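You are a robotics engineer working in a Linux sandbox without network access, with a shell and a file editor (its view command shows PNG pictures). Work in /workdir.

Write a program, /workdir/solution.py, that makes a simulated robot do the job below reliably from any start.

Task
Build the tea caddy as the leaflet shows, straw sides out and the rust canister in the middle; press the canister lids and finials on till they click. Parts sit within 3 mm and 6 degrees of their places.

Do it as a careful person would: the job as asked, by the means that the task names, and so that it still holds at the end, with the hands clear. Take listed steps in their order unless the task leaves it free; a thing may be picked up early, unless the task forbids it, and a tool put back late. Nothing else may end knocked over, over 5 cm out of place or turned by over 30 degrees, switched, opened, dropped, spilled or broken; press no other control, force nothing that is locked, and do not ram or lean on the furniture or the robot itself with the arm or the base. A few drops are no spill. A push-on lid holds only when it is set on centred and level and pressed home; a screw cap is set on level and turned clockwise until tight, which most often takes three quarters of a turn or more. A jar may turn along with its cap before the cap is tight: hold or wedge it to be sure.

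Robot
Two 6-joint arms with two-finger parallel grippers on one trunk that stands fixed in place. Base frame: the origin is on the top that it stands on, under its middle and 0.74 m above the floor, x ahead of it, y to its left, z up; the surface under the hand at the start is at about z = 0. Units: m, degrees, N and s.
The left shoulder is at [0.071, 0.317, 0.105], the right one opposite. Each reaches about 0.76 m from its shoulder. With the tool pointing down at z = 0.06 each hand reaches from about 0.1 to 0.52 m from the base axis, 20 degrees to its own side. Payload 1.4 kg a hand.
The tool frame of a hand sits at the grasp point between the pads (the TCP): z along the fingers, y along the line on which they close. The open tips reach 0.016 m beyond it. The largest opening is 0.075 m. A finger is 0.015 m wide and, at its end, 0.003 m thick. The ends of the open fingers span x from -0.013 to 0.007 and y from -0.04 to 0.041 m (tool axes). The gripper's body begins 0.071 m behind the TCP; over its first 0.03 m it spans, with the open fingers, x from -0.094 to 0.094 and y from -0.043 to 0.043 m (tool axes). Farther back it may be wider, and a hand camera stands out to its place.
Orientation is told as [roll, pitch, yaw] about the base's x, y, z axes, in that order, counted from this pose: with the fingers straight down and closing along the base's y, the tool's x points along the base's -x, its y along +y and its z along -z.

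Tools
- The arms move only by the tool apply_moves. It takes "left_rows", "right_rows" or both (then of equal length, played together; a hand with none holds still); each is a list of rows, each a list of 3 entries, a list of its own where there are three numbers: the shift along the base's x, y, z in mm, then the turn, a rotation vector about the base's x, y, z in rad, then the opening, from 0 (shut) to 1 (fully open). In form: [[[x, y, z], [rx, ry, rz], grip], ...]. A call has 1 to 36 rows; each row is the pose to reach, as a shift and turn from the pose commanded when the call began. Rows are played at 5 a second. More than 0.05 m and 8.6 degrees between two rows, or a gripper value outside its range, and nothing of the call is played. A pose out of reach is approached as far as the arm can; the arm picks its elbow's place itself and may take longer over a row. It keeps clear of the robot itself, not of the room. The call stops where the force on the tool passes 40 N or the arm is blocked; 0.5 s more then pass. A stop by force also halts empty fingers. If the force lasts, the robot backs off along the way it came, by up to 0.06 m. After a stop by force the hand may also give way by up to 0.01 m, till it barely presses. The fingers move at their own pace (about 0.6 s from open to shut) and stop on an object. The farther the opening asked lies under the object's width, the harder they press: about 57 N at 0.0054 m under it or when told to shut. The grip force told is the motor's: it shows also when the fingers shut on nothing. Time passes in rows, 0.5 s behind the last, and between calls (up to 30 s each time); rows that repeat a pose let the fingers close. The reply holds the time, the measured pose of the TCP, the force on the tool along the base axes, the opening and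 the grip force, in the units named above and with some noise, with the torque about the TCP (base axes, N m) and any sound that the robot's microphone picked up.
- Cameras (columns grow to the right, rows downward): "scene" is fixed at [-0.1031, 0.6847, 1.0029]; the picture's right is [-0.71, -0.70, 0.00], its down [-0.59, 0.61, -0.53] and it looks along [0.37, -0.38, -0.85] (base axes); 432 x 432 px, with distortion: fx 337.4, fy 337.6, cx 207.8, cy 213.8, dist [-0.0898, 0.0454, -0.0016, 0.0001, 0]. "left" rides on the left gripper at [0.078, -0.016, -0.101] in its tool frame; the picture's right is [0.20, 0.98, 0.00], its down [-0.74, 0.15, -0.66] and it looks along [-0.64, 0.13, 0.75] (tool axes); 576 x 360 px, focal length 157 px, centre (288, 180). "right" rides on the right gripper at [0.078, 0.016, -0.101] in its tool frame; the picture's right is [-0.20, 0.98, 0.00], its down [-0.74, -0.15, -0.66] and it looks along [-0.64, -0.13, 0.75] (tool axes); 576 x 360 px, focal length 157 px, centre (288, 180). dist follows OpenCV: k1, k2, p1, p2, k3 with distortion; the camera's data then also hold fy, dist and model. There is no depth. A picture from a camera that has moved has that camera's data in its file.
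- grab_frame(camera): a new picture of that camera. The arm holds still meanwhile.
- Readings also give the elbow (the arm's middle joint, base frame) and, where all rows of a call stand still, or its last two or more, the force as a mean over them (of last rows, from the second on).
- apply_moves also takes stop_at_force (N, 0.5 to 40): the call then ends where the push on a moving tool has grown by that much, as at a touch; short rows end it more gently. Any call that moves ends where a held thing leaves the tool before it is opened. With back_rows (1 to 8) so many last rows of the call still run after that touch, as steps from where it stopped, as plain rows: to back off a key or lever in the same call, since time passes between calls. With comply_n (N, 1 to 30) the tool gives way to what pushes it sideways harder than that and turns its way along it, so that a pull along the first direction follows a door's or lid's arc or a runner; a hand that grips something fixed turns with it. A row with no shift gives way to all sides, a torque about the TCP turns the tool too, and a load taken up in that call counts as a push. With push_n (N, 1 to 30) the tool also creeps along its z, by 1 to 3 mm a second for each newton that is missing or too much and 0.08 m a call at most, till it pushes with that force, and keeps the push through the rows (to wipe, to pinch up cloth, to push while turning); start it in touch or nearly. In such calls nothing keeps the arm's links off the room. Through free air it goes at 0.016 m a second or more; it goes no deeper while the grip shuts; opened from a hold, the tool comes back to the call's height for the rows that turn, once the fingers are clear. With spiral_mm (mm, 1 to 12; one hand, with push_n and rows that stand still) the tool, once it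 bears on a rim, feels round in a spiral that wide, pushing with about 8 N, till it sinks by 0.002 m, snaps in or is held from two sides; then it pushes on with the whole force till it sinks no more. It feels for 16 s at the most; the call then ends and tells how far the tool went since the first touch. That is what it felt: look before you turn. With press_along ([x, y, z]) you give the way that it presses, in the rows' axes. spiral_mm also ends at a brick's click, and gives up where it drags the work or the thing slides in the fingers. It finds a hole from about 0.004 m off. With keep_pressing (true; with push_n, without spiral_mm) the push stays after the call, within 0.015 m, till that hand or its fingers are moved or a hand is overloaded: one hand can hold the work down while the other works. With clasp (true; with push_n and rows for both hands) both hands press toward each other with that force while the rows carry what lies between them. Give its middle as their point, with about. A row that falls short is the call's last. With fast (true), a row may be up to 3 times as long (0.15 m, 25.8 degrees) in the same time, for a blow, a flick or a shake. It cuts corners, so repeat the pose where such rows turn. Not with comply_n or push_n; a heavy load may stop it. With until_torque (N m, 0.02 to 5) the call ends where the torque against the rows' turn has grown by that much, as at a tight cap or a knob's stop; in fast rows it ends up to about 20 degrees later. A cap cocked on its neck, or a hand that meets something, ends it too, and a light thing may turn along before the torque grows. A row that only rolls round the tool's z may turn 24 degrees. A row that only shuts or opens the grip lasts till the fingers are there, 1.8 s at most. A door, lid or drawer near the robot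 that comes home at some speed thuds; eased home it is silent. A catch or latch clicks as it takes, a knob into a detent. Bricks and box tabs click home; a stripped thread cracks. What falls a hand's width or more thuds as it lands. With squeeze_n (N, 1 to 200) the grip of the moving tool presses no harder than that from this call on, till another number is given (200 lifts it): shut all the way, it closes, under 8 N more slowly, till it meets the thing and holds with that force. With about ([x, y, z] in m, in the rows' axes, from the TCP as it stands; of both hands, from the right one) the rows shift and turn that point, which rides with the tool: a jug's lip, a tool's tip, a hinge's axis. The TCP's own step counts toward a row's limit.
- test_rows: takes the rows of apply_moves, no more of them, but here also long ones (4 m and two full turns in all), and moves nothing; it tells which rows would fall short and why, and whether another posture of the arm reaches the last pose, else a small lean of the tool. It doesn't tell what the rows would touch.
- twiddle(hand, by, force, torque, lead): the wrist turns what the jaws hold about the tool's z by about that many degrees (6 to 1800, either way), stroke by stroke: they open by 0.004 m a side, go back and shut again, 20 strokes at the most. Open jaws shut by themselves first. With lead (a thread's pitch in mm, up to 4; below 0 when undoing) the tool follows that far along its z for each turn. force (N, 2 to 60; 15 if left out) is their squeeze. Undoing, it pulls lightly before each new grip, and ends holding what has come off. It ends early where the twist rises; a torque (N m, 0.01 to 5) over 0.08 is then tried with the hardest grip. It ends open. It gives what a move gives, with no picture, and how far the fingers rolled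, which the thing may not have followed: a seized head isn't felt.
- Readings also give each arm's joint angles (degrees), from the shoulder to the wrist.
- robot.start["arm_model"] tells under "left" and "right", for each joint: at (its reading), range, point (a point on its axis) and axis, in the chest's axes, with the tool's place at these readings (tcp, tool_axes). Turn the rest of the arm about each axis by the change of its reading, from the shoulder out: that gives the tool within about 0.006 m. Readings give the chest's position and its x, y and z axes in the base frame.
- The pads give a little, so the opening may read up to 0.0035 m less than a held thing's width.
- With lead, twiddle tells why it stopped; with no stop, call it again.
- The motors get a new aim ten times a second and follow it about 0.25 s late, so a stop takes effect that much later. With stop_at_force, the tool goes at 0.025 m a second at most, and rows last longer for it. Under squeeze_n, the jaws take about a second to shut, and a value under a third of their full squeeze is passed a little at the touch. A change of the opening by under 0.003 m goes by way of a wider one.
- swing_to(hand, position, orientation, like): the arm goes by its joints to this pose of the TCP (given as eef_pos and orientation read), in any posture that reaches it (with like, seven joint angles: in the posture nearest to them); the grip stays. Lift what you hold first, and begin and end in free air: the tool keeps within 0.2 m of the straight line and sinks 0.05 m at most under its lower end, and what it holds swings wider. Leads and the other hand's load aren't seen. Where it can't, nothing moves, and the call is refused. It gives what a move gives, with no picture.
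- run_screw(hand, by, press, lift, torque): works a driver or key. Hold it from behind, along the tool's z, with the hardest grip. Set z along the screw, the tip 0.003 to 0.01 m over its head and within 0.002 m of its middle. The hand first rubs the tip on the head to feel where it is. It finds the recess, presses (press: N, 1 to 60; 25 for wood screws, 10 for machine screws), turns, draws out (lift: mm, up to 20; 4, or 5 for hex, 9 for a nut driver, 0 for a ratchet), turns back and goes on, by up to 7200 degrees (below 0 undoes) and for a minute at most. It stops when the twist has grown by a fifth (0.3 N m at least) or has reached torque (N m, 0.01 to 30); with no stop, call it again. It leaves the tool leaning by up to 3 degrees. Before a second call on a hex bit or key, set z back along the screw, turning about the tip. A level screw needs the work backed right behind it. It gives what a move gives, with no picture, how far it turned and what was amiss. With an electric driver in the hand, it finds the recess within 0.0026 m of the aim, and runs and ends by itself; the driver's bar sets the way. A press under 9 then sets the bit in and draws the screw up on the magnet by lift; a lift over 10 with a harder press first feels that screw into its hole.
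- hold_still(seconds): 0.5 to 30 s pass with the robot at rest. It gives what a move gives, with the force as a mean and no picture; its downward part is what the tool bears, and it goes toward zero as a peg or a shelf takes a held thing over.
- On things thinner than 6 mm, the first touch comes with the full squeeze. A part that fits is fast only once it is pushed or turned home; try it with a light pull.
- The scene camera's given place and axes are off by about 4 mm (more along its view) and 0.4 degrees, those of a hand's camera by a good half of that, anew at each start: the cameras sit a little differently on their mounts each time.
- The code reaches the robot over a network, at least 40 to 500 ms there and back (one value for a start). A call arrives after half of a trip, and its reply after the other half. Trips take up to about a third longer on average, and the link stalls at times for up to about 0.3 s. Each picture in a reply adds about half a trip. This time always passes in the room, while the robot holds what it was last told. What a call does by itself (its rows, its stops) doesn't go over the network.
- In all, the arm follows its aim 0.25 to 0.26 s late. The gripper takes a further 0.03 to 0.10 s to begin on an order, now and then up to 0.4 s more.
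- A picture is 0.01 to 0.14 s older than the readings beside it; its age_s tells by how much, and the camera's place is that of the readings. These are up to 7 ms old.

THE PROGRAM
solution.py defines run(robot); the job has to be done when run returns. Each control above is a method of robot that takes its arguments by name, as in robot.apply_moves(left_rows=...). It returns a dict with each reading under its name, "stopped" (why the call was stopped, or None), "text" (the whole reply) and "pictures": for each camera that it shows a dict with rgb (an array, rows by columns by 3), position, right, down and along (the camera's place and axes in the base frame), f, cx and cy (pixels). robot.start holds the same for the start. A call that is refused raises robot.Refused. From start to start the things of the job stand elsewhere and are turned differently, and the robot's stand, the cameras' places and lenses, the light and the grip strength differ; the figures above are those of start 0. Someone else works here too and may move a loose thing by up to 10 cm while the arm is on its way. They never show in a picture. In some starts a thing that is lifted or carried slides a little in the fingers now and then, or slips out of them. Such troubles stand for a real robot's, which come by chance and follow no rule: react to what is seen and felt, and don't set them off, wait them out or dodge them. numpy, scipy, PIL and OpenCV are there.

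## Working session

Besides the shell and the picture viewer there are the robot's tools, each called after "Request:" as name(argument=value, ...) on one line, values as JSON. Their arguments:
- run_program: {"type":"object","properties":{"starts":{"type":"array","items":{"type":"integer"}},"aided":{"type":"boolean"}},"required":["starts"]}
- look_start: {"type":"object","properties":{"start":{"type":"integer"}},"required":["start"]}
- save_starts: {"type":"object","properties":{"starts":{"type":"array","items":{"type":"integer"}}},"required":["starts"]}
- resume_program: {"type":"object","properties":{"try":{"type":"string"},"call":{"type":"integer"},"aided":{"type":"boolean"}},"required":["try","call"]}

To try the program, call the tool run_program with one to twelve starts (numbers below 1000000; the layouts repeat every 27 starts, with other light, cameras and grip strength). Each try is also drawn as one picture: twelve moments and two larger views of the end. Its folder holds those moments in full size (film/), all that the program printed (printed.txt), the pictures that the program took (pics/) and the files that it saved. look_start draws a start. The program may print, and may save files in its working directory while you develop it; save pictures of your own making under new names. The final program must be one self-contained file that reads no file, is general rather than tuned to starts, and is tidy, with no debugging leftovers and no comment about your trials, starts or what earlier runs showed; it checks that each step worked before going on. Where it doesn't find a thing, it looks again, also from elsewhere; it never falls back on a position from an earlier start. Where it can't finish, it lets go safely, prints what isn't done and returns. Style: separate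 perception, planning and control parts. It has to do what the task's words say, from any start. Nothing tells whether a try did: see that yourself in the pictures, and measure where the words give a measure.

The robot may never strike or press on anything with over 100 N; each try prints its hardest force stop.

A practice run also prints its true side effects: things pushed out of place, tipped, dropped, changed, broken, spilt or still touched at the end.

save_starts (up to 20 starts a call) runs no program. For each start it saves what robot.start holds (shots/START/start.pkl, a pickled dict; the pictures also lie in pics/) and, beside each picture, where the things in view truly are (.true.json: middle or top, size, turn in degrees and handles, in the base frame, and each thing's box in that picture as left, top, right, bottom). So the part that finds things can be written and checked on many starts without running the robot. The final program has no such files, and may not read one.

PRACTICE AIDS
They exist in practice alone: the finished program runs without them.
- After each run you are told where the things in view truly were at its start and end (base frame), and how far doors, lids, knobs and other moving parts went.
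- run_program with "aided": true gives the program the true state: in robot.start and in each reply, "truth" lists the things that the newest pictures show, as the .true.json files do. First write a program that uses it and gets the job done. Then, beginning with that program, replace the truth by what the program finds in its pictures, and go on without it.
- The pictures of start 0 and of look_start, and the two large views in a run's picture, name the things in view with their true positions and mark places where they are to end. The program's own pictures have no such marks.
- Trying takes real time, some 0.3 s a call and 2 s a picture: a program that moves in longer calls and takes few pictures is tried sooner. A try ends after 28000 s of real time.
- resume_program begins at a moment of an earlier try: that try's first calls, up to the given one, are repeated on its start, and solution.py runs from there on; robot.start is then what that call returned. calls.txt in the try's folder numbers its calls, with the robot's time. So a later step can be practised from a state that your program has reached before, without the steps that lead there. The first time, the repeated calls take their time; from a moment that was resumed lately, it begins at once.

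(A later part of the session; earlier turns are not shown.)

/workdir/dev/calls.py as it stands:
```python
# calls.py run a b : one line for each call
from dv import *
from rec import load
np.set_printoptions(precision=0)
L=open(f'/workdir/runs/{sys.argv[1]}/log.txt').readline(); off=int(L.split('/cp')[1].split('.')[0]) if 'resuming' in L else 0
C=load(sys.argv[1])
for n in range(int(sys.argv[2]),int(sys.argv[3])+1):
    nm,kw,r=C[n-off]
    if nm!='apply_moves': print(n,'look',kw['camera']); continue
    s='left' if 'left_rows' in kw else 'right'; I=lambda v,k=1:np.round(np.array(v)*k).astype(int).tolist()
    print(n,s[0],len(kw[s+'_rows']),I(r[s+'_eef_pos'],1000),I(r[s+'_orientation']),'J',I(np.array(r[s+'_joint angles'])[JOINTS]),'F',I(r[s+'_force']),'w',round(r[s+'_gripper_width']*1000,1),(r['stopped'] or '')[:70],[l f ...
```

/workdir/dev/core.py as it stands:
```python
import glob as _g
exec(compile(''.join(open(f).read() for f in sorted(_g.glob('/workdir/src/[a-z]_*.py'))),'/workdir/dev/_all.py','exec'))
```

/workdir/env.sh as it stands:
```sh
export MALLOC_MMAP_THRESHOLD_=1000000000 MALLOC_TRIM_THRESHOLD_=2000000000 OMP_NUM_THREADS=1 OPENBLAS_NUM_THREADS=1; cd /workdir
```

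```bash
. /workdir/env.sh; cd /workdir; cat src/g_room.py src/h_plan.py
```

```text
# =============================================================================
# Planning: keeping clear of things on the way
# =============================================================================

def hand_balls(side, width):
    """Balls (x, y, z, radius) in the tool's axes that fill the hand, opened to this width, and its camera."""
    half, balls = width / MM / 2, []
    levels, *columns = np.transpose(FINGER)
    for z in (14.8, 12, 8, 4, 0, -5, -10, -16, -23, -30, -38, -46, -55):
        back, front, thick = (np.interp(z, levels, column) for column in columns)
        radius, count = thick / 2, min(6, 1 + int(np.ceil((front - back - thick) / max(thick, 4))))
        balls += [(x, way * (half + radius), z, radius + max(0, -z / 25))
                  for x in np.linspace(back + radius, front - radius, count) for way in (1, -1)]
    span = max(30, half + 12)
    balls += [(x, y, -78, 22) for x in (-80, -56, -32, -8) for y in np.linspace(-span, span, 4)]
    lens = -1 if side == "left" else 1
    balls += [(-44, 0, -115, 38), (-44, 0, -160, 42), (87, 18 * lens, -111, 21), (55, 12 * lens, -124, 18), (20, 0, -128, 20)]
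    return np.array(balls) * MM


def body_of(hand):
    """An arm as (pose, shape) pairs, for the other arm to keep clear of."""
    joints = hand.poses_at(hand.angles)[1][0]
    spots = np.vstack([np.linspace(joints[i], joints[i + 1], 4) for i in (1, 2)])
    return [(hand.pose, OTHER_HAND)] + [(upright(*spot), LINK) for spot in spots]


class Room:
    """What one arm has to keep clear of, as things stand now."""
    MARGIN = 0.015

    def __init__(self, scene, hand, width, load=None, without=(), extra=()):
        self.hand, self.balls = hand, hand_balls(hand.side, width)
        self.tips = (self.balls[:, 2] > -0.012).sum()
        if load:
            cargo = load.shape.balls
            self.balls = np.vstack([self.balls, np.c_[apply(load.local, cargo[:, :3]), cargo[:, 3]]])
        self.placed = [(thing.pose, thing.shape) for thing in scene.things if thing is not load and thing not in without]
        self.placed += [(np.eye(4), MAST), *scene.walls, *extra] + [(upright(*h.chain.foot), FOOT) for h in scene.hands.values()]

    def clearance(self, angles):
        """The least distance of the arm from anything, for each set of joint angles; far is told as 0.03."""
        tools, joints = self.hand.poses_at(angles)
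        links = [joints[:, a] + share * (joints[:, b] - joints[:, a])
                 for a, b, shares in ((1, 2, (0.5, 0.75)), (2, 3, (0, 0.25, 0.5, 0.75, 1)), (3, 4, (1,))) for share in shares]
        points = np.concatenate([self.balls[:, :3] @ tools[:, :3, :3].transpose(0, 2, 1) + tools[:, None, :3, 3],
                                 np.stack(links, 1)], 1).reshape(-1, 3)
        radii = np.tile(np.r_[self.balls[:, 3], np.full(len(links), 0.04)], len(tools))
        leeway = np.tile(0.006 * (np.arange(len(radii) // len(tools)) < self.tips), len(tools))
        least = np.minimum(points[:, 2] - radii + leeway, 0.03)
        for pose, shape in self.placed:
            offsets = points - apply(pose, shape.centre)
            close = np.flatnonzero(np.einsum("ij,ij->i", offsets, offsets) < (shape.radius + radii + 0.03) ** 2)
            local = apply(inverse(pose), points[close])
            for solid in shape.hull if len(close) else ():
                least[close] = np.minimum(least[close], solid.distance(local) - radii[close])
        return least.reshape(len(tools), -1).min(1)

    def lofted(self, angles, height):
        """The posture with the tool raised to this height, leant outward and drawn in no more than it has to be."""
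        pose = self.hand.poses_at(angles)[0][0]
        if pose[2, 3] >= height:
            return angles
        out = np.r_[unit(pose[:2, 3] - self.hand.chain.foot), 0]
        ways = sorted(itertools.product(range(0, 65, 5), range(0, 200, 20)), key=lambda way: way[0] + way[1] / 2)
        poses = [nudged(pose, np.r_[-out * inward * MM, np.cross(out, (0, 0, lean * DEG))]) for lean, inward in ways]
        postures, margins = self.hand.angles_for(raised(np.array(poses), height - pose[2, 3]))
        enough = min(2 * DEG, self.hand.chain.slack(angles) - 0.5 * DEG)
        return postures[np.argmax(margins > enough)] if margins.max() > enough else angles

    def shortfall(self, corners):
        """By how much a way through these postures comes too close to things; near its ends less room is asked."""
        path = joined(self.hand, corners, 0.012, 4 * DEG)
        room, places = self.clearance(path), self.hand.poses_at(path)[0][:, :3, 3]
        ends = [np.clip(room[i], worst, 0.004) - 0.001 + 0.2 * np.linalg.norm(places - places[i], axis=1)
                for i, worst in ((0, -1), (-1, -0.003))]
        return (np.minimum(self.MARGIN, np.minimum(*ends)) - room).max()

    def way_to(self, goal):
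        """The postures to pass through on a clear way from where the arm is, or None."""
        start, best = self.hand.angles, (0.008, None)
        heights = (0, 0.11, 0.15, 0.19, 0.24, 0.3)
        ups, downs = ([self.lofted(end, height) for height in heights] for end in (start, goal))
        ways = [[start, ups[i], downs[j], goal] for i, j in
                sorted(itertools.product(range(6), repeat=2), key=lambda pair: sum(pair) + 2 * abs(pair[0] - pair[1]))]
        ways += [[start, ups[i], ups[j], np.r_[ups[j][0], DRAWN_IN, ups[j][5]], np.r_[downs[j][0], DRAWN_IN, downs[j][5]],
                  downs[j], downs[k], goal] for i, j, k in ((3, 3, 3), (1, 3, 1), (0, 0, 0), (1, 4, 3), (3, 4, 1), (2, 5, 2))]
        tried = set()
        for way in ways:
            way = [b for a, b in zip([None] + way, way) if a is None or size(a - b) > 1e-6]
            if np.array(way).tobytes() not in tried:
                tried.add(np.array(way).tobytes())
                best = min(best, (self.shortfall(way), way), key=lambda found: found[0])
                if best[0] <= 0:
                    break
        return best[1]


def viewpoints(room, spot, count, draws):
    """Clear postures from which the camera has a spot in plain view, each from another side."""
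    hand = room.hand
    postures = draws.uniform((-115, -30, 55, 25, 40, -110), (115, 35, 120, 82, 140, 110), (5000, 6)) * DEG
    tools = hand.poses_at(postures)[0]
    eyes = tools[:, :3, :3] @ hand.camera.local[:3, 3] + tools[:, :3, 3]
    aside = np.arccos((unit(spot - eyes) * (tools[:, :3, :3] @ unit(np.array([-0.2, 0, 1])))).sum(1))
    costs = np.linalg.norm(spot - eyes, axis=1) + 0.5 * np.maximum(aside - 15 * DEG, 0) + 0.02 * abs(postures - hand.angles).max(1)
    best = [i for i in np.argsort(costs)[:600] if hand.chain.slack(postures[i]) > 3 * DEG]
    best = np.array(best)[room.clearance(postures[best]) > 0.02]
    chosen = []
    for _ in range(count if len(best) else 0):
        chosen.append(best[costs[best].argmin()])
        costs += np.maximum(0.16 - np.linalg.norm(eyes - eyes[chosen[-1]], axis=1), 0) * 1.5
    return postures[chosen]


DRAWN_IN = np.array([-25, 95, 75, 90]) * DEG


def joined(hand, corners, length, angle):
    """Postures along straight lines between joint angles, so close that the tool moves and turns at most so much."""
    path = [corners[0]]
    for start, end in zip(corners, corners[1:]):
        tools = hand.chain.forward(np.linspace(start, end, 9))[0]
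        shifts = np.linalg.norm(np.diff(tools[:, :3, 3], axis=0), axis=1)
        turns = Rotation.from_matrix(tools[1:, :3, :3] @ tools[:-1, :3, :3].transpose(0, 2, 1)).magnitude()
        count = int(np.ceil(8 * max(shifts.max() / length, turns.max() / angle, 0.01)))
        path += list(np.linspace(start, end, count + 1)[1:])


def straight(start, end, length, angle=3 * DEG):
    """Poses along a straight line, without its start."""
    step = gap(start, end)
    count = int(np.ceil(max(size(step[:3]) / length, size(step[3:]) / angle, 0.01)))
    return np.array([nudged(start, step * (i + 1) / count) for i in range(count)])


# =============================================================================
# Planning: which hand takes which part, how, and to where
# =============================================================================

class Seat:
    """A place for a part. catches are the heights (mm) above it at which the part may snag on its way down."""

    def __init__(self, kind, local, catches, on=None, clicks=False):
        self.kind, self.local, self.catches, self.on, self.clicks = kind, local, np.array(catches) * MM, on, clicks
        self.part, self.done = None, False

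    @property
    def base(self):
        return self.on and self.on.part

    @property
    def pose(self):
        return self.base.pose @ self.local if self.on else self.local

    @property
    def entry(self):
        """Where the part should be as it meets its first catch, but at the seat's height."""
        return self.pose

    @property
    def hover(self):
        return max(self.catches, default=0.005) + 0.007


class Grooves(Seat):
    """The seat of a panel, which follows the mouths of the grooves in its two posts."""

    def __init__(self, kind, local, on, posts):
        super().__init__(kind, local, [59.5], on)
        self.posts = sorted(posts, key=lambda post: size(post.local[:3, 3] - local[:3, 3]))[:2]

    @property
    def entry(self):
        if not all(post.part for post in self.posts):
            return self.pose
        mouths = np.array([inverse(self.pose) @ post.part.pose @ POSTS.turns @ (0.0105, 0, 0.0595, 1) for post in self.posts])[..., :3]
        mouths = np.where(mouths[..., 2:] > 0.03, mouths, 1)
        a, b = sorted((m[np.linalg.norm(m, axis=1).argmin(), :2] for m in mouths), key=lambda mouth: mouth[0])
        return self.pose @ upright(*(a + b) / 2, 0, np.arctan2(*(b - a)[::-1]))


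def caddy(plinth):
    """The leaflet's steps, each a name and the seats that it fills in any order."""
    def at(x, y, z, yaw=0):
        return upright(x * MM, y * MM, z * MM, yaw * DEG)

    ground = Seat(PLINTHS, np.eye(4), [])
    ground.part = plinth
    rings = [Seat(kind, at(*ring, 17.7), [2.9], ground) for kind, ring in zip(CANISTERS, RINGS)]
    posts = [Seat(POSTS, at(*rod, 17.7), [78.3, 56.3], ground) for rod in RODS]
    sides = [Grooves(PANELS[half], at(x, y, 17.7, yaw), ground, posts)
             for half, x, y, yaw in ((71, 0, -50, 0), (41, 80, 0, 90), (71, 0, 50, 180), (41, -80, 0, 270))]
    collar = Seat(COLLARS, at(0, 0, 77.5), [18.5], ground)
    return [("canisters", [ring]) for ring in rings] + [
        ("canister lids", [Seat(CAPS, at(0, 0, 37.3), [5.2], ring, clicks=True) for ring in rings]),
        ("posts", posts), ("panels", sides), ("collar", [collar]),
        ("finials", [Seat(FINIALS, at(*rod, 87.7), [8.3], ground, clicks=True) for rod in RODS]),
        ("sunburst lid", [Seat(SUNBURSTS, at(0, 0, 3.5), [6.5], collar)])]


class Move:
    """One hand takes a thing, with the tool at `grip` in the thing's axes, and sets it down at the seat."""

    def __init__(self, cost, side, thing, grip, seat):
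        self.cost, self.side, self.thing, self.grip, self.seat = cost, side, thing, grip, seat


def withdrawn(tools, height, upward):
    """Poses of the tool raised by this height; unless straight upward, a leaning tool also draws back."""
    tools = raised(tools, height)
    tools[..., :2, 3] -= tools[..., :2, 2] * height * (not upward)
    return tools


class Options:
    """What it costs each hand to be at a thing in some pose, for each of the thing's turns and grips."""
    RISE, BERTH, GAP = 0.035, 0.007, 0.0035

    def __init__(self, scene, kind, pose, rise, spare, without, upward, fussy=1.0, held=None):
        self.costs = {}
        grips, extra = (inverse(held.local)[None], np.zeros(1)) if held else (kind.grips, kind.costs)
        tools = off_the_table(pose @ kind.turns[:, None] @ grips)
        lean = np.arccos(np.clip(-tools[..., 2, 2], -1, 1))
        level = np.nonzero((lean < 62 * DEG) & (abs(tools[..., 2, 1]) < 0.3))
        for hand in [held.parent] if held else scene.hands.values():
            costs = self.costs[hand.side] = np.full(lean.shape, np.inf)
            if not len(level[0]):
                continue
            stages = [hand.angles_for(withdrawn(tools[level], rise * share, upward)) for share in (0, 0.5, 1)]
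            slack = np.min([margin for _, margin in stages], 0)
            fine = np.flatnonzero(slack > (0 if held else 1.5 * DEG))
            if len(fine):
                room = Room(scene, hand, kind.width + 2 * spare, without=without)
                clear = np.min([room.clearance(angles[fine]) for angles, _ in stages], 0)
                cost = fussy * (lean[level][fine] / (28 * DEG)) ** 2 + (stages[0][0][fine, 5] / (160 * DEG)) ** 2
                cost += extra[level[1][fine]] / 2 + np.maximum(0, 2 - slack[fine] / (4 * DEG))
                cost += np.maximum(0, min(spare, 0.005) - clear) / MM
                costs[level[0][fine], level[1][fine]] = np.where(clear > (-MM if held else 0.5 * MM), cost, np.inf)

    @classmethod
    def to_take(cls, scene, thing, pose):
        return cls(scene, thing.kind, pose, cls.RISE, cls.BERTH, [thing], pose[2, 3] > 0.003)

    @classmethod
    def to_set(cls, scene, seat, without=(), held=None):
        return cls(scene, seat.kind, seat.pose, seat.hover, cls.GAP, without, True, 2.0 if seat.on else 1.0, held)


def best_move(thing, taking, seat, setting):
    moves = []
    for side, first in taking.costs.items():
        total = first.min(0) + setting.costs[side].min(0)
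        grip = total.argmin()
        moves.append(Move(total[grip], side, thing, thing.kind.turns[first[:, grip].argmin()] @ thing.kind.grips[grip], seat))
    return min(moves, key=lambda move: move.cost)


def best_spin(scene, held, seat):
    """How a held thing is best turned at a seat, in the seat's axes; None if its hand cannot put it there."""
    costs = Options.to_set(scene, seat, [held], held).costs[held.parent.side][:, 0]
    return held.kind.turns[costs.argmin()] if np.isfinite(costs.min()) else None


def free_places(scene, thing, sides):
    """Poses on the open table, among the other things, that suit these hands, the handiest first."""
    others = [(other.pose, other.shape) for other in scene.things if other is not thing]
    others += [(np.eye(4), MAST)] + [(upright(*hand.chain.foot), FOOT) for hand in scene.hands.values()]
    table = cv2.convexHull(np.float32([pose[:2, 3] for pose, _ in others]))
    spots = [spot for spot in itertools.product(np.arange(0.14, 0.7, 0.02), np.arange(-0.5, 0.8, 0.02))
             if cv2.pointPolygonTest(table, spot, False) > 0]
    spots.sort(key=lambda spot: sum(abs(size(spot - scene.hands[side].chain.foot) - 0.28) for side in sides))
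    period = 360 // min(len(thing.kind.turns), 4)
    yaws = [0] if len(thing.kind.turns) > 8 else range(0, period, 30)
    for need in (0.045, 0.02):
        used = []
        for spot in spots[:200]:
            if all(size(np.subtract(spot, other)) > 0.05 for other in used):
                poses = [upright(*spot, 0, yaw * DEG) for yaw in yaws]
                poses = [pose for pose in poses if room_around(pose, thing.shape, others) > need]
                used += [spot] if poses else []
                yield from poses


def plan(scene, things, seats):
    """The best move of one of these things to one of these seats, or else to a free place on the way there."""
    takings = {thing: Options.to_take(scene, thing, thing.pose) for thing in things}
    settings = {seat: Options.to_set(scene, seat, [seat.part]) for seat in seats}
    pairs = [(thing, seat) for thing in things for seat in seats if thing.kind is seat.kind]
    best = min((best_move(thing, takings[thing], seat, settings[seat]) for thing, seat in pairs), key=lambda move: move.cost)
    for thing, seat in pairs:
        least = [{side: costs.min() for side, costs in options.costs.items()} for options in (takings[thing], settings[seat])]
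        bound = DETOUR + sum(min(costs.values()) for costs in least)
        if bound + 1 < best.cost:
            for pose in itertools.islice(free_places(scene, thing, [min(costs, key=costs.get) for costs in least]), 30):
                stop = Seat(thing.kind, pose, [])
                there = Options.to_take(scene, thing, pose)
                first = best_move(thing, takings[thing], stop, there)
                first.cost += DETOUR + best_move(thing, there, seat, settings[seat]).cost
                best = min(best, first, key=lambda move: move.cost)
                if best.cost < bound + 1.5:
                    break
    return best if np.isfinite(best.cost) else None


DETOUR = 3.0


class Pecks:
    """Chooses where to aim a part (x, y and turn, in its seat's axes), given where it did not go in."""

    def __init__(self, feet):
        draws, reach = np.random.default_rng(0), np.linalg.norm(feet, axis=1).max()
        self.errors = draws.normal(size=(900, 3)) * draws.choice([0.6, 1.0, 1.8], (900, 1)) * (MM, MM, 0.5 * DEG * (reach > 0))
        self.errors[0], self.odds, self.feet = 0, np.ones(900), feet

    def apart(self, aims):
        """How far the worst of the part's feet is from its place, for each aim and each error that there may be."""
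        shifts = np.reshape(aims, (-1, 1, 1, 3)) - self.errors[:, None]
        return np.linalg.norm(shifts[..., :2] + shifts[..., 2:] * self.feet[:, 1::-1] * (-1, 1), axis=-1).max(-1)

    def failed(self, landing):
        self.odds *= 1 - 0.9 * np.exp(-(self.apart(landing)[0] / (1.0 * MM)) ** 3)

    def best(self):
        if self.odds.min() == 1:
            return self.errors[0]
        return self.errors[(np.exp(-(self.apart(self.errors[:300]) / (1.1 * MM)) ** 2) @ self.odds).argmax()]
```

```bash
. /workdir/env.sh; cd /workdir; cat src/i_arm.py src/j_hands.py
```

```text
# =============================================================================
# Control: one arm
# =============================================================================

class Trouble(Exception):
    """A step did not go as planned."""


class Lost(Trouble):
    def __init__(self, thing):
        super().__init__("the " + thing.kind.name + " is not where it was")
        self.thing = thing


class Arm:
    """Moves one arm to true poses. Its joints are springs with friction, so each is aimed a little beyond its goal."""
    FRICTION = np.array([0.17, 0.28, 0.22, 0.2, 0.2, 0.2]) * DEG
    STIFFNESS = np.array([80, 80, 80, 10, 10, 10])

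    def __init__(self, robot, scene, side):
        self.robot, self.scene, self.side, self.hand = robot, scene, side, scene.hands[side]
        self.aim, self.droop, self.idle_droop = self.hand.angles, np.zeros(6), np.zeros(6)
        self.opening, self.load, self.clicked, self.reply = OPEN, None, False, robot.start

    def call(self, control, **arguments):
        """Uses one of the robot's controls, and listens for a click."""
        try:
            reply = control(**arguments)
        except self.robot.Refused as refusal:
            raise Trouble("the robot refused a call: %s" % refusal) from refusal
        self.clicked |= bool(re.search("^heard.*(snap|click)", reply["text"], re.MULTILINE))
        return reply

    @property
    def force(self):
        return np.array(self.reply[self.side + "_force"])

    def play(self, aims):
        """Commands these joint angles, one to a row. Tells whether all rows were played."""
        aims = list(np.clip(aims, self.hand.chain.low, self.hand.chain.high))
        aims = list(joined(self.hand, [self.aim, aims[0]], 0.04, 8 * DEG)[1:-1]) + aims
        for first in range(0, len(aims), 36):
            start, *poses = self.hand.chain.forward([self.aim, *aims[first:first + 36]])[0]
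            rows = [[list(step[:3] / MM), list(step[3:]), self.opening / OPEN] for step in (gap(start, pose) for pose in poses)]
            self.reply = self.call(self.robot.apply_moves, **{self.side + "_rows": rows})
            self.scene.follow(self.hand, self.hand.read(self.reply))
            self.aim, short = aims[first + len(rows) - 1], "out of reach" in self.reply["text"]
            halted = self.reply["stopped"] or (short and abs(self.aim - self.droop - self.hand.angles).max() > 5 * DEG)
            if halted or short:
                trace("halted %s %s" % (self.reply["stopped"], short and self.reply["text"].split("out of reach")[1][:130]))
                self.aim = self.hand.angles + self.droop
            if self.load and self.hand.width < 0.4 * self.load.kind.width:
                raise Lost(self.let_go())
            if halted:
                return False
        return True

    def let_go(self):
        """Notes that the hand is empty, and gives what it held."""
        thing, self.load, self.droop = self.load, None, self.idle_droop
        return self.scene.put(thing, thing.pose, spreads(0.6, 1, 1, 1.5))

    def trace(self, path, free=True):
        """Takes the joints' readings along a path. In free air, what they miss at the end is allowed for from then on."""
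        aims, lag, last = [], np.zeros(6), self.hand.angles
        for angles in path:
            lag, last = np.clip(lag + 1.5 * (angles - last), -self.FRICTION, self.FRICTION), angles
            aims.append(angles + self.droop + lag)
        done = self.play(aims)
        if done and free:
            miss = np.clip(path[-1] - self.hand.angles, -2 * DEG, 2 * DEG)
            self.droop = np.clip(self.droop + 0.8 * miss - 0.55 * np.clip(miss, -0.3 * DEG, 0.3 * DEG), -5 * DEG, 5 * DEG)
        return done

    def room(self, extra=()):
        return Room(self.scene, self.hand, max(self.opening, self.hand.width), self.load, extra=extra)

    def travel(self, goal, extra=()):
        """Goes to a posture by a way that keeps clear of things."""
        others = [piece for hand in self.scene.hands.values() if hand is not self.hand for piece in body_of(hand)]
        corners = self.room([*others, *extra]).way_to(goal)
        if corners is None:
            raise Trouble("no clear way for the " + self.side + " arm")
        path = [goal][:len(corners) < 2]
        for leg in zip(corners, corners[1:]):
            path += [*joined(self.hand, leg, 0.03, 7 * DEG)[1:], leg[1]]
        if not self.trace(path):
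            raise Trouble("the " + self.side + " arm was stopped on its way")

    def reach(self, pose, height=0.0):
        """Travels to a pose, or to the posture at this height above it."""
        self.travel(self.room().lofted(self.hand.angles_for(pose)[0][0], height))

    def rise(self, height):
        """Draws the hand straight up to this height."""
        room = self.room()
        levels = np.arange(height, self.hand.pose[2, 3], -0.02)[::-1]
        if len(levels):
            corners = [self.hand.angles] + [room.lofted(self.hand.angles, level) for level in levels]
            self.trace(joined(self.hand, corners, 0.022, 7 * DEG)[1:])

    def slide(self, pose, step=0.008, free=True):
        """Goes to a pose in a straight line."""
        path, margins = self.hand.angles_for(straight(self.hand.pose, pose, step))
        if margins.min() < -1.5 * DEG:
            raise Trouble("out of the " + self.side + " arm's reach")
        if not self.trace(path, free):
            raise Trouble("the " + self.side + " arm was stopped")

    def settle(self, pose, tolerance, points=((0, 0, 0),), tries=4, free=True):
        """Goes to a pose, and tries again while one of these points of the tool misses its place."""
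        for _ in range(tries):
            misses = (apply(pose, points) - apply(self.hand.pose, points)) * (1, 1, 0.4)
            if np.linalg.norm(misses, axis=1).max() < tolerance and size(gap(self.hand.pose, pose)[3:]) < DEG:
                break
            self.slide(pose, 0.004, free)

    def press(self, force, point, angles=None):
        """Bears straight down at a point with this force, from this posture or the present one."""
        angles = self.hand.angles if angles is None else angles
        torques = np.r_[0, 0, -force, np.cross(point, (0, 0, -force))] @ self.hand.slopes[:, Hand.OFFSET]
        aim = angles + self.droop + torques / self.STIFFNESS
        self.play(np.vstack([joined(self.hand, [self.aim, aim], 0.005, 1.5 * DEG)[1:], aim]))

    def grip(self, opening):
        self.opening = float(np.clip(opening, 0, OPEN))
        self.play([self.aim])

    def look(self):
        picture = Picture(self.call(self.robot.grab_frame, camera=self.side)["pictures"][self.side], self.hand)
        self.hand.grey = picture.grey
        return picture


# =============================================================================
# Control: taking parts and setting them down
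# =============================================================================

PARKED = np.array([-70, -25, 95, 75, 90, 0]) * DEG


class Builder:
    """Takes parts, sets them down and presses them home, looking before and after each."""

    def __init__(self, robot):
        self.scene = Scene(robot.start)
        self.arms = {side: Arm(robot, self.scene, side) for side in self.scene.hands}

    def look(self, arm):
        picture = arm.look()
        if not arm.load:
            self.scene.observe(picture, [arm.hand.gripper])
        self.scene.observe(picture)
        return picture

    def confirm(self, arm, thing):
        """Looks whether a thing, and what the hand holds, are about where they are thought to be."""
        scene, picture, root = self.scene, self.look(arm), thing.root
        for spread in (in_grip(1, 0.1, 4, 4, 0.3), in_grip(6, 0.1, 10, 15, 1)):
            if arm.load and arm.load.seen is False:
                scene.retry(picture, arm.load, arm.load, spread, arm.hand.hanging)
                trace("slipped? %s" % arm.load.seen)
        if root is arm.load:
            return
        pile = scene.riding_on(root)
        for level in (3, 10):
            if scene.missed(root):
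                plainest = max((thing for thing in pile if thing.seen is False), key=lambda thing: thing.showing)
                if scene.retry(picture, plainest, root, spreads(level, 0, 0, level / 2)):
                    scene.observe(picture, pile)
                trace("shifted? %s %s" % (root.kind.name, not scene.missed(root)))
        if scene.missed(root):
            raise Lost(root)

    def park(self, arm):
        if size(arm.hand.angles - PARKED) > 0.2:
            arm.travel(PARKED)

    def ready(self, side):
        """The arm of this side, with the other one out of its way."""
        for other in self.arms.values():
            if other.side != side:
                self.park(other)
        return self.arms[side]

    def take(self, arm, thing, grip):
        hand, kind = arm.hand, thing.kind

        def tool(height):
            return withdrawn(off_the_table(thing.pose @ grip), height, thing.parent is not None)

        arm.opening = kind.width + 2 * Options.BERTH
        arm.reach(tool(Options.RISE), 0.125)
        self.confirm(arm, thing)
        trace("above", self, arm, thing, hand.pose)
        arm.reach(tool(Options.RISE))
        self.confirm(arm, thing)
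        trace("take", self, arm, thing, tool(Options.RISE))
        arm.settle(tool(Options.RISE), 2 * MM)
        arm.slide(tool(0.002))
        self.confirm(arm, thing)
        trace("take0", self, arm, thing, tool(0))
        arm.settle(tool(0), 1.1 * MM)
        arm.grip(0)
        trace("gripped", self, arm, thing, tool(0))
        if not max(kind.width - 5 * MM, 0.4 * kind.width) < hand.width < kind.width + 2 * MM:
            arm.grip(kind.width + 2 * Options.BERTH)
            raise Lost(thing.root)
        local = inverse(hand.pose) @ thing.pose
        across = local[:3, :3] @ grip[:3, 1]
        local = nudged(local @ grip, np.r_[0, 0, 0, np.cross(across, (0, 1, 0))])
        local[1, 3] = 0
        upward = thing.parent is not None
        self.scene.put(thing, hand.pose @ local @ inverse(grip), in_grip(0.5, 0.2, 0.4, 0.7, 0.4), hand, hand.hanging)
        arm.load, arm.idle_droop = thing, arm.droop
        arm.slide(raised(hand.pose, 0.006), 0.003, free=False)
        arm.slide(withdrawn(hand.pose, 0.02, upward), 0.006)
        self.look(arm)
        trace("lifted", self, arm, thing, hand.pose)

    def set_down(self, arm, seat):
        """Puts the held thing on a seat, lets go, and notes whether it sits there."""
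        fitting = Fitting(self, arm, seat)
        fitting.approach()
        fitting.insert()
        thing = seat.part = self.release(arm, seat.base)
        miss = inverse(seat.pose) @ thing.pose @ inverse(fitting.spin)
        trace("off seat", self, arm, thing, gap(np.eye(4), miss))
        seat.done = seat.clicks or size(miss[:3, 3]) < 3 * MM
        if seat.done and seat.on:
            pose = seat.pose @ upright(*np.clip(miss[:2, 3], -MM, MM), 0, yaw_of(miss)) @ fitting.spin
            self.scene.put(thing, pose, spreads(0.35, 0.15, 0.25, 1), seat.base)

    def release(self, arm, base=None):
        thing, arm.clicked = arm.let_go(), False
        arm.opening = min(thing.kind.width + 2 * Options.GAP, OPEN)
        arm.play([arm.hand.angles + arm.droop])
        self.scene.put(thing, thing.pose, spreads(0.6, 1, 1, 1.5) if base else spreads(1, 1, 1, 1.5), base)
        trace("opened", self, arm, thing, arm.hand.pose)
        arm.slide(raised(arm.hand.pose, 0.03), 0.008)
        self.look(arm)
        trace("left", self, arm, thing, arm.hand.pose)
        return thing


class Fitting:
    """Brings a held part down onto its seat. Where it snags, it is lifted, looked at and tried a little aside."""
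    TRIES = 20

    def __init__(self, builder, arm, seat):
        self.builder, self.scene, self.arm, self.seat, self.part, self.spin = builder, builder.scene, arm, seat, arm.load, None

    def goal(self, height):
        return self.seat.entry if height > 0.03 else self.seat.pose

    def tool(self, height, peck=(0, 0, 0)):
        """The pose of the tool with the part at this height over its seat, shifted and turned by the peck."""
        return raised(self.goal(height) @ upright(*peck[:2], 0, peck[2]) @ self.spin, height) @ inverse(self.part.local)

    @property
    def height(self):
        return self.part.pose[2, 3] - (self.seat.pose @ self.spin)[2, 3]

    def check(self, slide):
        """Looks at the part and the seat, allowing for the part having slid so far (mm) in the fingers."""
        self.scene.loosen(self.part, in_grip(slide / 5, 0, slide, slide, slide / 5), self.arm.hand.hanging)
        self.builder.confirm(self.arm, self.seat.base or self.part)

    def press(self, force):
        self.arm.press(force, apply(self.part.pose, self.part.shape.centre))
        trace("press %d" % force, self.builder, self.arm, self.part, self.tool(0))

    def approach(self):
        for _ in range(3):
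            self.spin = best_spin(self.scene, self.part, self.seat)
            if self.spin is None:
                raise Trouble("the " + self.part.kind.name + " is held so that it cannot be put in")
            meant = self.tool(0)
            self.arm.reach(self.tool(self.seat.hover), meant[2, 3] - self.seat.pose[2, 3] + (0.11 if self.seat.on else 0.06))
            self.check(0.8)
            trace("above", self.builder, self.arm, self.part, self.arm.hand.pose)
            if size(gap(meant, self.tool(0)) * (1, 1, 1, 0.2, 0.2, 0.2)) < 0.01:
                break
        self.arm.reach(self.tool(self.seat.hover))

    def insert(self):
        for catch in self.seat.catches:
            pecks = Pecks(self.part.kind.feet)
            for count in itertools.count():
                if self.enter(catch, pecks.best(), count > 0):
                    break
                if count == self.TRIES:
                    raise Trouble("the " + self.part.kind.name + " does not go in")
                miss = inverse(self.goal(catch)) @ self.part.pose @ inverse(self.spin)
                pecks.failed((*miss[:2, 3], yaw_of(miss)))
        if not self.seat.on:
            self.arm.slide(self.tool(0.003), 0.005)
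            self.arm.slide(self.tool(-0.001), 0.002, free=False)
        self.press(0.5)
        self.builder.look(self.arm)
        trace("seated", self.builder, self.arm, self.part, self.tool(0))

    def enter(self, catch, peck, again):
        """One try at passing a catch; after the last catch, at going home."""
        arm, free = self.arm, catch == self.seat.catches[0]
        if again:
            self.scene.loosen(self.seat.base.root, spreads(0.3, 0, 0, 0.2))
            arm.slide(raised(arm.hand.pose, catch + 0.003 - self.height), 0.003, free=False)
        if again or free:
            arm.slide(self.tool(catch + 0.004, peck), 0.004, free)
            self.check(0.2)
            trace("entry", self.builder, arm, self.part, self.tool(catch + 0.004, peck))
        feet = apply(self.part.local @ inverse(self.spin), self.part.kind.feet)
        arm.settle(self.tool(catch + 0.003, peck), 0.8 * MM, feet, 4 if free else 1, free)
        trace("entry2", self.builder, arm, self.part, self.tool(catch + 0.003, peck))
        passed = max(catch - 0.0025, catch / 2)
        arm.slide(self.tool(catch - 0.006, peck), 0.002, free=False)
        trace("down %.1f" % (catch / MM), self.builder, arm, self.part, self.tool(catch))
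        if self.height > passed and not arm.clicked:
            self.press(3)
        if self.height > passed and not arm.clicked:
            self.builder.look(arm)
            trace("stuck", self.builder, arm, self.part, self.tool(catch))
            return False
        return catch > self.seat.catches[-1] or self.go_home()

    def go_home(self):
        arm, seat = self.arm, self.seat
        if self.height > 0.006:
            arm.slide(self.tool(0.003), 0.004, free=False)
            trace("down 3", self.builder, arm, self.part, self.tool(0))
        if self.height > 0.001 and not arm.clicked:
            arm.slide(self.tool(-0.002), 0.002, free=False)
            trace("down -2", self.builder, arm, self.part, self.tool(0))
        for force in (4, 8, 13, 19) if seat.clicks else (3, 6):
            if not arm.clicked and (seat.clicks or self.height > 1.5 * MM):
                self.press(force)
                self.scene.loosen(seat.base.root, spreads(0.3, 0, 0, 0.2))
        if seat.clicks and not arm.clicked:
            self.press(0)
        return arm.clicked if seat.clicks else self.height < 2.5 * MM
```

```bash
. /workdir/env.sh; cd /workdir; cat src/k_job.py dev/tr.py dev/lg.sh dev/rp.py
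```

```text
# =============================================================================
# The job
# =============================================================================

VIEWS = [("left", posture) for posture in (
    (-90, -20, 100, 80, 40, 80), (-60, -10, 110, 70, 50, 100), (-40, -10, 90, 80, 40, 100), (-40, -20, 120, 80, 50, 80),
    (20, -20, 100, 80, 100, 50), (50, -30, 100, 70, 100, -100), (-20, 10, 90, 80, 130, -80), (-70, -20, 100, 80, 70, -80))] \
    + [("right", posture) for posture in (
        (20, 0, 90, 80, 40, 20), (-60, 0, 100, 80, 40, 100), (-30, -30, 110, 70, 60, -90), (70, -10, 100, 80, 130, -100))]
ELSEWHERE = np.array([(0.45, 0.0), (0.4, 0.5), (0.4, -0.3), (0.62, 0.25), (0.2, 0.1), (0.2, 0.6)])
LARGE = [LEAFLETS, COLLARS, SUNBURSTS, FULL_RACKS]
SMALL = CANISTERS + [CAPS] * 3 + [POSTS] * 4 + [FINIALS] * 4
ON_TABLE = spreads(3, 0.05, 0.03, 2)


class Job(Builder):
    PATIENCE = 16

    def __init__(self, robot):
        super().__init__(robot)
        self.pictures, self.plinth, self.steps = [], None, None
        self.lost, self.errand, self.draws = [], None, np.random.default_rng(0)
        self.trouble = Trouble("the part does not get to its place")

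    def refit(self):
        """Fits the arms' errors and all places anew to the pictures of the survey."""
        self.scene.distrust_hands()
        for thing in self.scene.things:
            self.scene.put(thing, thing.pose, ON_TABLE)
        self.scene.review(self.pictures)

    def missing(self, kinds):
        kinds = list(kinds)
        for thing in self.scene.things:
            if thing.kind in kinds:
                kinds.remove(thing.kind)
        return kinds

    def find(self, kinds):
        """Looks for those of these kinds that are still missing. Gives the spots that need a closer look."""
        if not self.missing(kinds):
            return []
        search = Search(self.pictures, self.scene.things)
        for kind, pose in search.share_out(self.missing(kinds)):
            self.scene.put(Thing(kind), pose, ON_TABLE)
        self.refit()
        return search.doubtful

    def take_bearings(self):
        guesses = [(*guess, picture) for picture in self.pictures for guess in Search([picture]).guesses(PLINTH, PLINTHS.rests[0], 1)]
        _, pose, first = max(guesses, key=lambda guess: guess[0])
        self.plinth = self.scene.put(Thing(PLINTHS), pose, spreads(12, 0.05, 0.03, 5))
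        self.scene.review([first] + self.pictures)
        self.refit()
        self.find([LEAFLETS])

    def view_from(self, arm, posture):
        """A list with the picture from this posture, or an empty one if there is no way there."""
        if arm.hand.pose[2, 3] < 0.14:
            arm.rise(0.17)
        try:
            arm.travel(posture, [(np.eye(4), CLUTTER)])
        except Lost:
            raise
        except Trouble as trouble:
            trace("skip view %s" % trouble)
            return []
        return [self.look(arm)]

    def views_of(self, spot, count):
        for arm in self.arms.values():
            arm.rise(0.15)
        arm = self.ready(min(self.arms, key=lambda side: size(spot - self.scene.hands[side].chain.foot) - 0.15 * bool(self.arms[side].load)))
        postures = viewpoints(arm.room([(np.eye(4), CLUTTER)]), np.r_[spot, 0], count, self.draws)
        return [picture for posture in postures for picture in self.view_from(arm, posture)]

    def survey(self):
        for side, posture in VIEWS:
            self.pictures += self.view_from(self.arms[side], np.array(posture) * DEG)
            if len(self.pictures) == 4:
                self.take_bearings()
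        self.refit()
        doubtful = self.find(LARGE) + self.find(SMALL)
        for spot in ELSEWHERE:
            if self.missing(LARGE + SMALL):
                trace("looking again for %s" % [kind.name for kind in self.missing(LARGE + SMALL)])
                for place in doubtful[:1] + [spot]:
                    self.pictures += self.views_of(place, 2)
                doubtful = self.find(LARGE) + self.find(SMALL)
        for thing in list(self.scene.things):
            if thing.kind is LEAFLETS:
                walls = [thing.pose @ upright(0.19), wall_beyond(self.pictures, thing.pose @ upright(-0.3, 0.3, 0, np.pi / 2))]
                self.scene.walls = [(pose, WALL) for pose in walls if pose is not None]
            if thing.kind is FULL_RACKS:
                thing.kind, thing.shape = RACKS, RACK
                for kind, pose in SLOTS:
                    self.scene.put(Thing(kind), thing.pose @ pose, spreads(0.7, 0.2, 0.5, 0.5), thing)
        self.steps = caddy(self.plinth)
        trace("found %d" % len(self.scene.things))

    def look_for(self, thing):
        """Finds a thing again that is not where it was: near there first, then farther afield."""
        scene, spot, pictures = self.scene, thing.pose[:2, 3], []
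        pile = scene.riding_on(thing)
        kind = piled(thing, pile) if len(pile) > 1 else thing.kind
        scene.things = [other for other in scene.things if other not in pile]
        try:
            for place, span, count in [(spot, 0.14, 3), (spot, 0.25, 3)] + [(place, 0.5, 2) for place in ELSEWHERE]:
                pictures += self.views_of(place, count)
                for _, pose in Search(pictures, scene.things, place - span, place + span).share_out([kind]):
                    scene.things += pile
                    scene.put(thing, pose, ON_TABLE)
                    scene.review(pictures, pile)
                    trace("found again %s at %s from %s" % (kind.name, pose[:3, 3] / MM, spot / MM))
                    return
        finally:
            scene.things += [other for other in pile if other not in scene.things]
        raise Trouble("the " + kind.name + " is nowhere to be seen")

    def put_aside(self, arm):
        """Frees a hand by setting what it holds on the open table."""
        arm.rise(0.15)
        for pose in itertools.islice(free_places(self.scene, arm.load, [arm.side]), 60):
            seat = Seat(arm.load.kind, pose, [])
            if best_spin(self.scene, arm.load, seat) is not None:
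                return self.set_down(arm, seat)
        raise Trouble("no place for the " + arm.load.kind.name)

    def advance(self, seats):
        """Makes one move towards filling these seats."""
        if self.lost:
            self.look_for(self.lost[-1])
            self.lost.pop()
            return
        for arm in self.arms.values():
            if arm.load:
                seat, self.errand = self.errand, None
                return self.set_down(arm, seat) if seat else self.put_aside(arm)
        trace("checkpoint", self)
        astray = [seat for seat in seats if seat.part]
        used = [seat.part for _, others in self.steps for seat in others]
        things = [thing for thing in self.scene.things if thing not in used and any(thing.kind is seat.kind for seat in seats)]
        move = plan(self.scene, [astray[0].part], astray[:1]) if astray else plan(self.scene, things, seats)
        trace("move", self, move)
        if move is None:
            raise Trouble("neither hand can bring the part to its place")
        self.take(self.ready(move.side), move.thing, move.grip)
        self.errand = move.seat
        for seat in astray[:1]:
            seat.part = None

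    def build(self):
        for _, seats in self.steps:
            while not all(seat.done for seat in seats):
                self.fill_one([seat for seat in seats if not seat.done])
        trace("checkpoint", self)

    def fill_one(self, seats):
        """Goes on, in spite of troubles, until one more of these seats is filled."""
        for _ in range(self.PATIENCE):
            errand = self.errand
            try:
                self.advance(seats)
            except Lost as lost:
                trace("TROUBLE %s" % lost)
                self.lost += [lost.thing] * (lost.thing not in self.lost)
                self.errand, self.trouble = errand, lost
            except Trouble as trouble:
                trace("TROUBLE %s" % trouble)
                self.trouble = trouble
            if any(seat.done for seat in seats):
                return
        raise self.trouble

    def clear_away(self):
        """Puts down what is held, and takes both hands clear."""
        for arm in sorted(self.arms.values(), key=lambda arm: arm.hand.pose[2, 3]):
            for action in (self.put_aside, self.lower, self.lift_clear, self.park):
                with contextlib.suppress(Trouble):
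                    if arm.load or action in (self.lift_clear, self.park):
                        action(arm)

    def lower(self, arm):
        """Sets what a hand holds on whatever is beneath it."""
        while arm.hand.pose[2, 3] > 0.015 and arm.force[2] < 5:
            arm.slide(raised(arm.hand.pose, -0.005), free=False)
        self.release(arm)

    def lift_clear(self, arm):
        arm.rise(0.17)

    def left_undone(self):
        return [name for name, seats in self.steps if not all(seat.done for seat in seats)] if self.steps else ["everything"]


def run(robot):
    job = Job(robot)
    try:
        job.survey()
        job.build()
    except Trouble as trouble:
        print("Cannot go on:", trouble)
    job.clear_away()
    undone = dict.fromkeys(job.left_undone())
    print("Not done: " + ", ".join(undone) if undone else "The tea caddy is built.")
# tracing, recording and checkpoints for development runs
import glob,core,pickle,copyreg,time,os,numpy as np,cv2,traceback
from core import *
from rec import Rec,log
from dv import overlay
np.set_printoptions(linewidth=220,suppress=True,precision=1,floatmode='fixed')
KINDS={k.name:k for k in [v for v in vars(core).values() if isinstance(v,Kind)]+CANISTERS+list(PANELS.values())}
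def kind_named(n): return KINDS[n]
copyreg.pickle(Kind,lambda k:(kind_named,(k.name,)))
R=None; LAST={}
_look=Arm.look
def look(self): p=_look(self); LAST[self.side]=p; p.n=R.n; return p
Arm.look=look
def sd(sc,a,b):
    n=len(sc.doubt); J=np.linalg.solve(pivot(a.pose[:3,3]),a.sway(n)-b.sway(n)); return np.sqrt(np.diag(J@sc.doubt@J.T))*np.r_[[1000]*3,[1/DEG]*3]
def trace(tag,job=None,arm=None,thing=None,pose=None):
    U=np.r_[[1000]*3,[1/DEG]*3]
    if tag=='checkpoint':
        rb={s:(a.robot,a.reply) for s,a in job.arms.items()}; P=job.pictures; job.pictures=[]
        for a in job.arms.values(): a.robot=None; a.reply={k:v for k,v in a.reply.items() if k!='pictures'}
        pickle.dump(job,open(f'cp{R.n}.pkl','wb')); job.pictures=P; np.savetxt(f'cp{R.n}.key',key(R.last))
        for s,a in job.arms.items(): a.robot,a.reply=rb[s]
        log(f'== checkpoint {R.n} t={max(a.reply.get("time",0) for a in job.arms.values()):.0f} cpu={time.process_time():.0f} real={time.time()-T0:.0f}'); return
    if tag=='move':
        m=arm; log('move',m and (m.side,m.thing.kind.name,(m.thing.pose[:3,3]*1000).round(),'to',(m.seat.pose[:3,3]*1000).round(),'relay'*(not m.seat.on),'cost %.1f lean %.0f'%(m.cost,np.degrees(np.arccos(-m.grip[2,2].clip(-1,1)))))); return
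    if thing is None: log(R.n,tag); return
    if pose.shape==(6,): log(R.n,tag,pose*U); return
    h=arm.hand; e=gap(pose@thing.local,h.pose@thing.local) if arm.load is thing else gap(pose,h.pose); s=f'{R.n} {tag:9s} err {e*U} F {arm.force.round().astype(int)} w {h.width*1000:.1f}'
    p=LAST.get(arm.side)
    if p is not None and p.n==R.n:
        L=getattr(thing,'last',{}); s+=f" seen {thing.seen} {L.get('share',0):.2f}/{L.get('contrast',0):.2f}/{L.get('chi',0):.0f}/n{L.get('n',0)}"
        if arm.load is thing: s+=f" in {thing.local[:3,3]*1000} sd {sd(job.scene,thing,job.plinth)[:3]} pl {job.plinth.seen}"
        miss=[t.kind.name for t in job.scene.things if t.seen is False and size(t.pose[:3,3]-h.pose[:3,3])<.2]
        if miss: s+=' miss '+','.join(miss)
        os.makedirs('ov',exist_ok=True); cv2.imwrite(f'ov/{R.n:04d}.jpg',overlay(job.scene,p,4,apply(thing.pose,thing.shape.centre),70,[t for t in job.scene.bodies(p) if size(t.pose[:3,3]-h.pose[:3,3])<.2],f'{R.n} {tag}'),[1,92])
        pickle.dump((p.n,arm.side,p.camera,h.pose,h.width,[(t.kind.name,t.pose,t is arm.load) for t in job.scene.things]),open('views.pkl','ab'))
    else:
        t=arm.reply['text']; extra=[l for l in t.split('\n') if not any(l.startswith(k) for k in ('time','left_','right_','chest'))]
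        if extra: s+=' | '+' / '.join(extra)[:260]
    log(s)
core.trace=trace
def key(r): return 1000*(np.r_[[*r['pictures'].values()][0]['position'],[*r['pictures'].values()][0]['along']] if 'taken' in r else np.r_[r['left_eef_pos'],r['right_eef_pos']])
def refresh(job):
    for t in job.scene.things: t.shape=t.kind.shape
    new=caddy(job.plinth)
    for (_,A),(_,B) in zip(job.steps,new):
        for a,b in zip(A,B):
            b.part,b.done=a.part,a.done
            if a.done: a.part.local[2,3]+=b.local[2,3]-a.local[2,3]
    job.steps=new; fresh=Job.__new__(Job)
    for k,v in dict(trouble=Trouble('x')).items(): job.__dict__.setdefault(k,v)
def start(robot,then=None):
    global R,T0
    R=Rec(robot); T0=time.time()
    try:
        if robot.start.get('time',9)>1:
            ns=sorted(glob.glob('/workdir/runs/*/cp*.key'),reverse=True); f=min(ns,key=lambda f:round(size(np.loadtxt(f)-key(robot.start)),1))
            log('resuming',f); job=pickle.load(open(f[:-3]+'pkl','rb')); R.n=int(f.split('/cp')[1][:-4]); refresh(job)
            for a in job.arms.values(): a.robot=R
        else: job=Job(R); job.survey()
        try: (then or Job.build)(job)
        except Trouble as e: log('GAVE UP',e)
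        job.clear_away(); log('undone',job.left_undone()); print('undone',job.left_undone())
    except Exception: log(traceback.format_exc()); print(traceback.format_exc()[-300:])
# lg.sh run pattern: filtered log
sed -e 's/ | \(left\|right\) joints allow[^/]*//' -e 's/\.0, /,/g' -e 's/array//g' /workdir/runs/$1/log.txt | grep -E "${2:-.}" | cut -c1-${3:-190}
# replays the survey of a run through the present perception
from dv import *
import core,tr
from rec import load
class Replay:
    def __init__(s,run): s.C=load(run); s.start=s.C[0][2]; s.i=0; s.Refused=Exception
    def apply_moves(s,**kw):
        j=s.i
        while s.C[j+1][0]=='apply_moves': j+=1
        side='left' if 'left_rows' in kw else 'right'
        while j>0 and not(s.C[j][0]=='apply_moves' and side+'_rows' in s.C[j][1]): j-=1
        return s.C[j][2]
    def grab_frame(s,camera):
        s.i+=1
        while s.C[s.i][0]!='grab_frame': s.i+=1
        return s.C[s.i][2]
def surveyed(run):
    core.trace=lambda *a:None; R=Replay(run); R.n=0; tr.R=R; job=Job(R)
    def view_from(arm,posture):
        rep=R.apply_moves(**{arm.side+'_rows':0}); job.scene.follow(arm.hand,arm.hand.read(rep)); return [job.look(arm)]
    job.view_from=view_from; return job
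if __name__=='__main__':
    so=Search.share_out
    def share_out(self,wanted):
        f=so(self,wanted); print(' '.join(f'{k.name[:8]}:{a:.2f}'+('(lying)' if p[2,2]<.9 else '') for (k,p),a in zip(f,getattr(self,'scores',[]))))
        if len(f)<len(wanted): print('  REJ',[(round(s,2),k.name,(p[:2,3]*1000).round()) for s,k,p in sorted(self.tested,key=lambda c:-c[0])[:5]])
        return f
    Search.share_out=share_out
    for run in sys.argv[1:]:
        print(run); job=surveyed(run); job.survey(); pickle.dump((job.scene,job.pictures),open(f'/tmp/sv_{run}.pkl','wb'))
```

```bash
. /workdir/env.sh; cd /workdir; ls runs/017_start8; bash dev/lg.sh 017_start8 . 200 | head -60; cat dev/dv.py dev/pv.py dev/rec.py dev/core.py; python dev/calls.py 017_start8 0 30 | cut -c1-250
```

```text
calls.pkl
calls.txt
film
film.png
log.txt
pics
printed.txt
solution.py
26 looking again for ['collar', 'sunburst lid', 'canister lid', 'canister lid', 'canister lid', 'finial']
36 looking again for ['collar', 'sunburst lid', 'canister lid', 'canister lid', 'canister lid']
47 looking again for ['collar', 'sunburst lid', 'canister lid', 'canister lid', 'canister lid']
57 looking again for ['collar', 'sunburst lid', 'canister lid', 'canister lid', 'canister lid']
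Traceback (most recent call last):
  File "/workdir/dev/tr.py", line 60, in start
    else: job=Job(R); job.survey()
                      ~~~~~~~~~~^^
  File "/workdir/dev/_all.py", line 1848, in survey
  File "/workdir/dev/_all.py", line 1833, in views_of
  File "/workdir/dev/_all.py", line 1600, in ready
  File "/workdir/dev/_all.py", line 1594, in park
  File "/workdir/dev/_all.py", line 1500, in travel
core.Trouble: no clear way for the right arm
# development helpers
import sys; sys.path.insert(0,'/workdir/dev')
from core import *
import pickle,time
np.set_printoptions(linewidth=220,suppress=True,precision=2)
def tile(ims,cols,path):
    H=max(i.shape[0] for i in ims); W=max(i.shape[1] for i in ims); o=np.zeros((H*((len(ims)+cols-1)//cols),W*cols,3),np.uint8)
    for k,i in enumerate(ims): o[(k//cols)*H:(k//cols)*H+i.shape[0],(k%cols)*W:(k%cols)*W+i.shape[1]]=i
    cv2.imwrite(path,o)
def overlay(scene,pic,scale=2,around=None,half=40,things=None,label=''):
    im=np.clip((pic.image[...,::-1]/255.)**0.7*255,0,255).astype(np.uint8)
    im=cv2.resize(im,None,fx=scale,fy=scale,interpolation=cv2.INTER_CUBIC); lens=inverse(pic.hand.camera.pose)
    for t in things or scene.bodies(pic):
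        try: o=scene.outline(pic,t)
        except Exception as e: continue
        if not len(o): continue
        off,cl=o.match(lens@t.pose,1.5)
        for uv,c,f in zip(pic.project(apply(lens@t.pose,o.points)),cl,off):
            p=((uv+.5)*scale-.5).round().astype(int)
            cv2.rectangle(im,tuple(p),tuple(p+(1 if scale>3 else 0)),(0,255,0) if c>0.15 and abs(f)<.9 else (255,0,255),-1)
    if around is not None:
        u,v=pic.project(apply(lens,around)).astype(int); u=np.clip(u,half,576-half); v=np.clip(v,half,360-half); im=im[(v-half)*scale:(v+half)*scale,(u-half)*scale:(u+half)*scale]
    im=np.ascontiguousarray(im[::-1,::-1]); cv2.putText(im,label,(3,14),0,.45,(0,255,255),1); return im
def fake_reply(e,side):
    return {side+'_orientation':Rotation.from_matrix(e['R']@FINGERS_DOWN).as_euler('xyz',degrees=True),side+'_eef_pos':e['p'],side+'_gripper_width':e['w']}
def truth_pose(t): return upright(*t['centre'][:2],t['foot_top_z'][0],t['yaw']*DEG)
# pv.py run n n ... : raw pictures of calls, and the hand's path
from dv import *
from rec import load
C=load(sys.argv[1]); off=int(open(f'/workdir/runs/{sys.argv[1]}/log.txt').readline().split('/cp')[1].split('.')[0]) if 'resuming' in open(f'/workdir/runs/{sys.argv[1]}/log.txt').readline() else 0
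ims=[]
for n in map(int,sys.argv[2:]):
    im=[*C[n-off][2]['pictures'].values()][0]['rgb'][::-1,::-1,::-1]; im=np.ascontiguousarray(((im/255.)**.75*255).astype(np.uint8)); cv2.putText(im,str(n),(3,14),0,.5,(0,255,255),1); ims.append(im)
tile(ims,3,'/workdir/v/a.png')
# records every call of a run (development only)
import pickle,time,cv2,numpy as np
def log(*a): print(*a,file=open('log.txt','a'))
class Rec:
    def __init__(s,robot):
        s._r=robot; s.start=robot.start; s.Refused=robot.Refused; s.n=0; s.last=s.start; s.f=open('calls.pkl','wb'); pickle.dump(('start',{},s.start),s.f)
    def __getattr__(s,name):
        def call(**kw):
            s.n+=1; t=time.time(); rep=getattr(s._r,name)(**kw); s.last=rep
            pickle.dump((name,kw,{k:v for k,v in rep.items()}),s.f); s.f.flush(); return rep
        return call
def load(run):
    f=open(f'/workdir/runs/{run}/calls.pkl','rb'); out=[]
    while True:
        try: out.append(pickle.load(f))
        except (EOFError,pickle.UnpicklingError): return out
import glob as _g
exec(compile(''.join(open(f).read() for f in sorted(_g.glob('/workdir/src/[a-z]_*.py'))),'/workdir/dev/_all.py','exec'))Traceback (most recent call last):
  File "/workdir/dev/calls.py", line 9, in <module>
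    if nm!='apply_moves': print(n,'look',kw['camera']); continue
                                         ~~^^^^^^^^^^
KeyError: 'camera'
```

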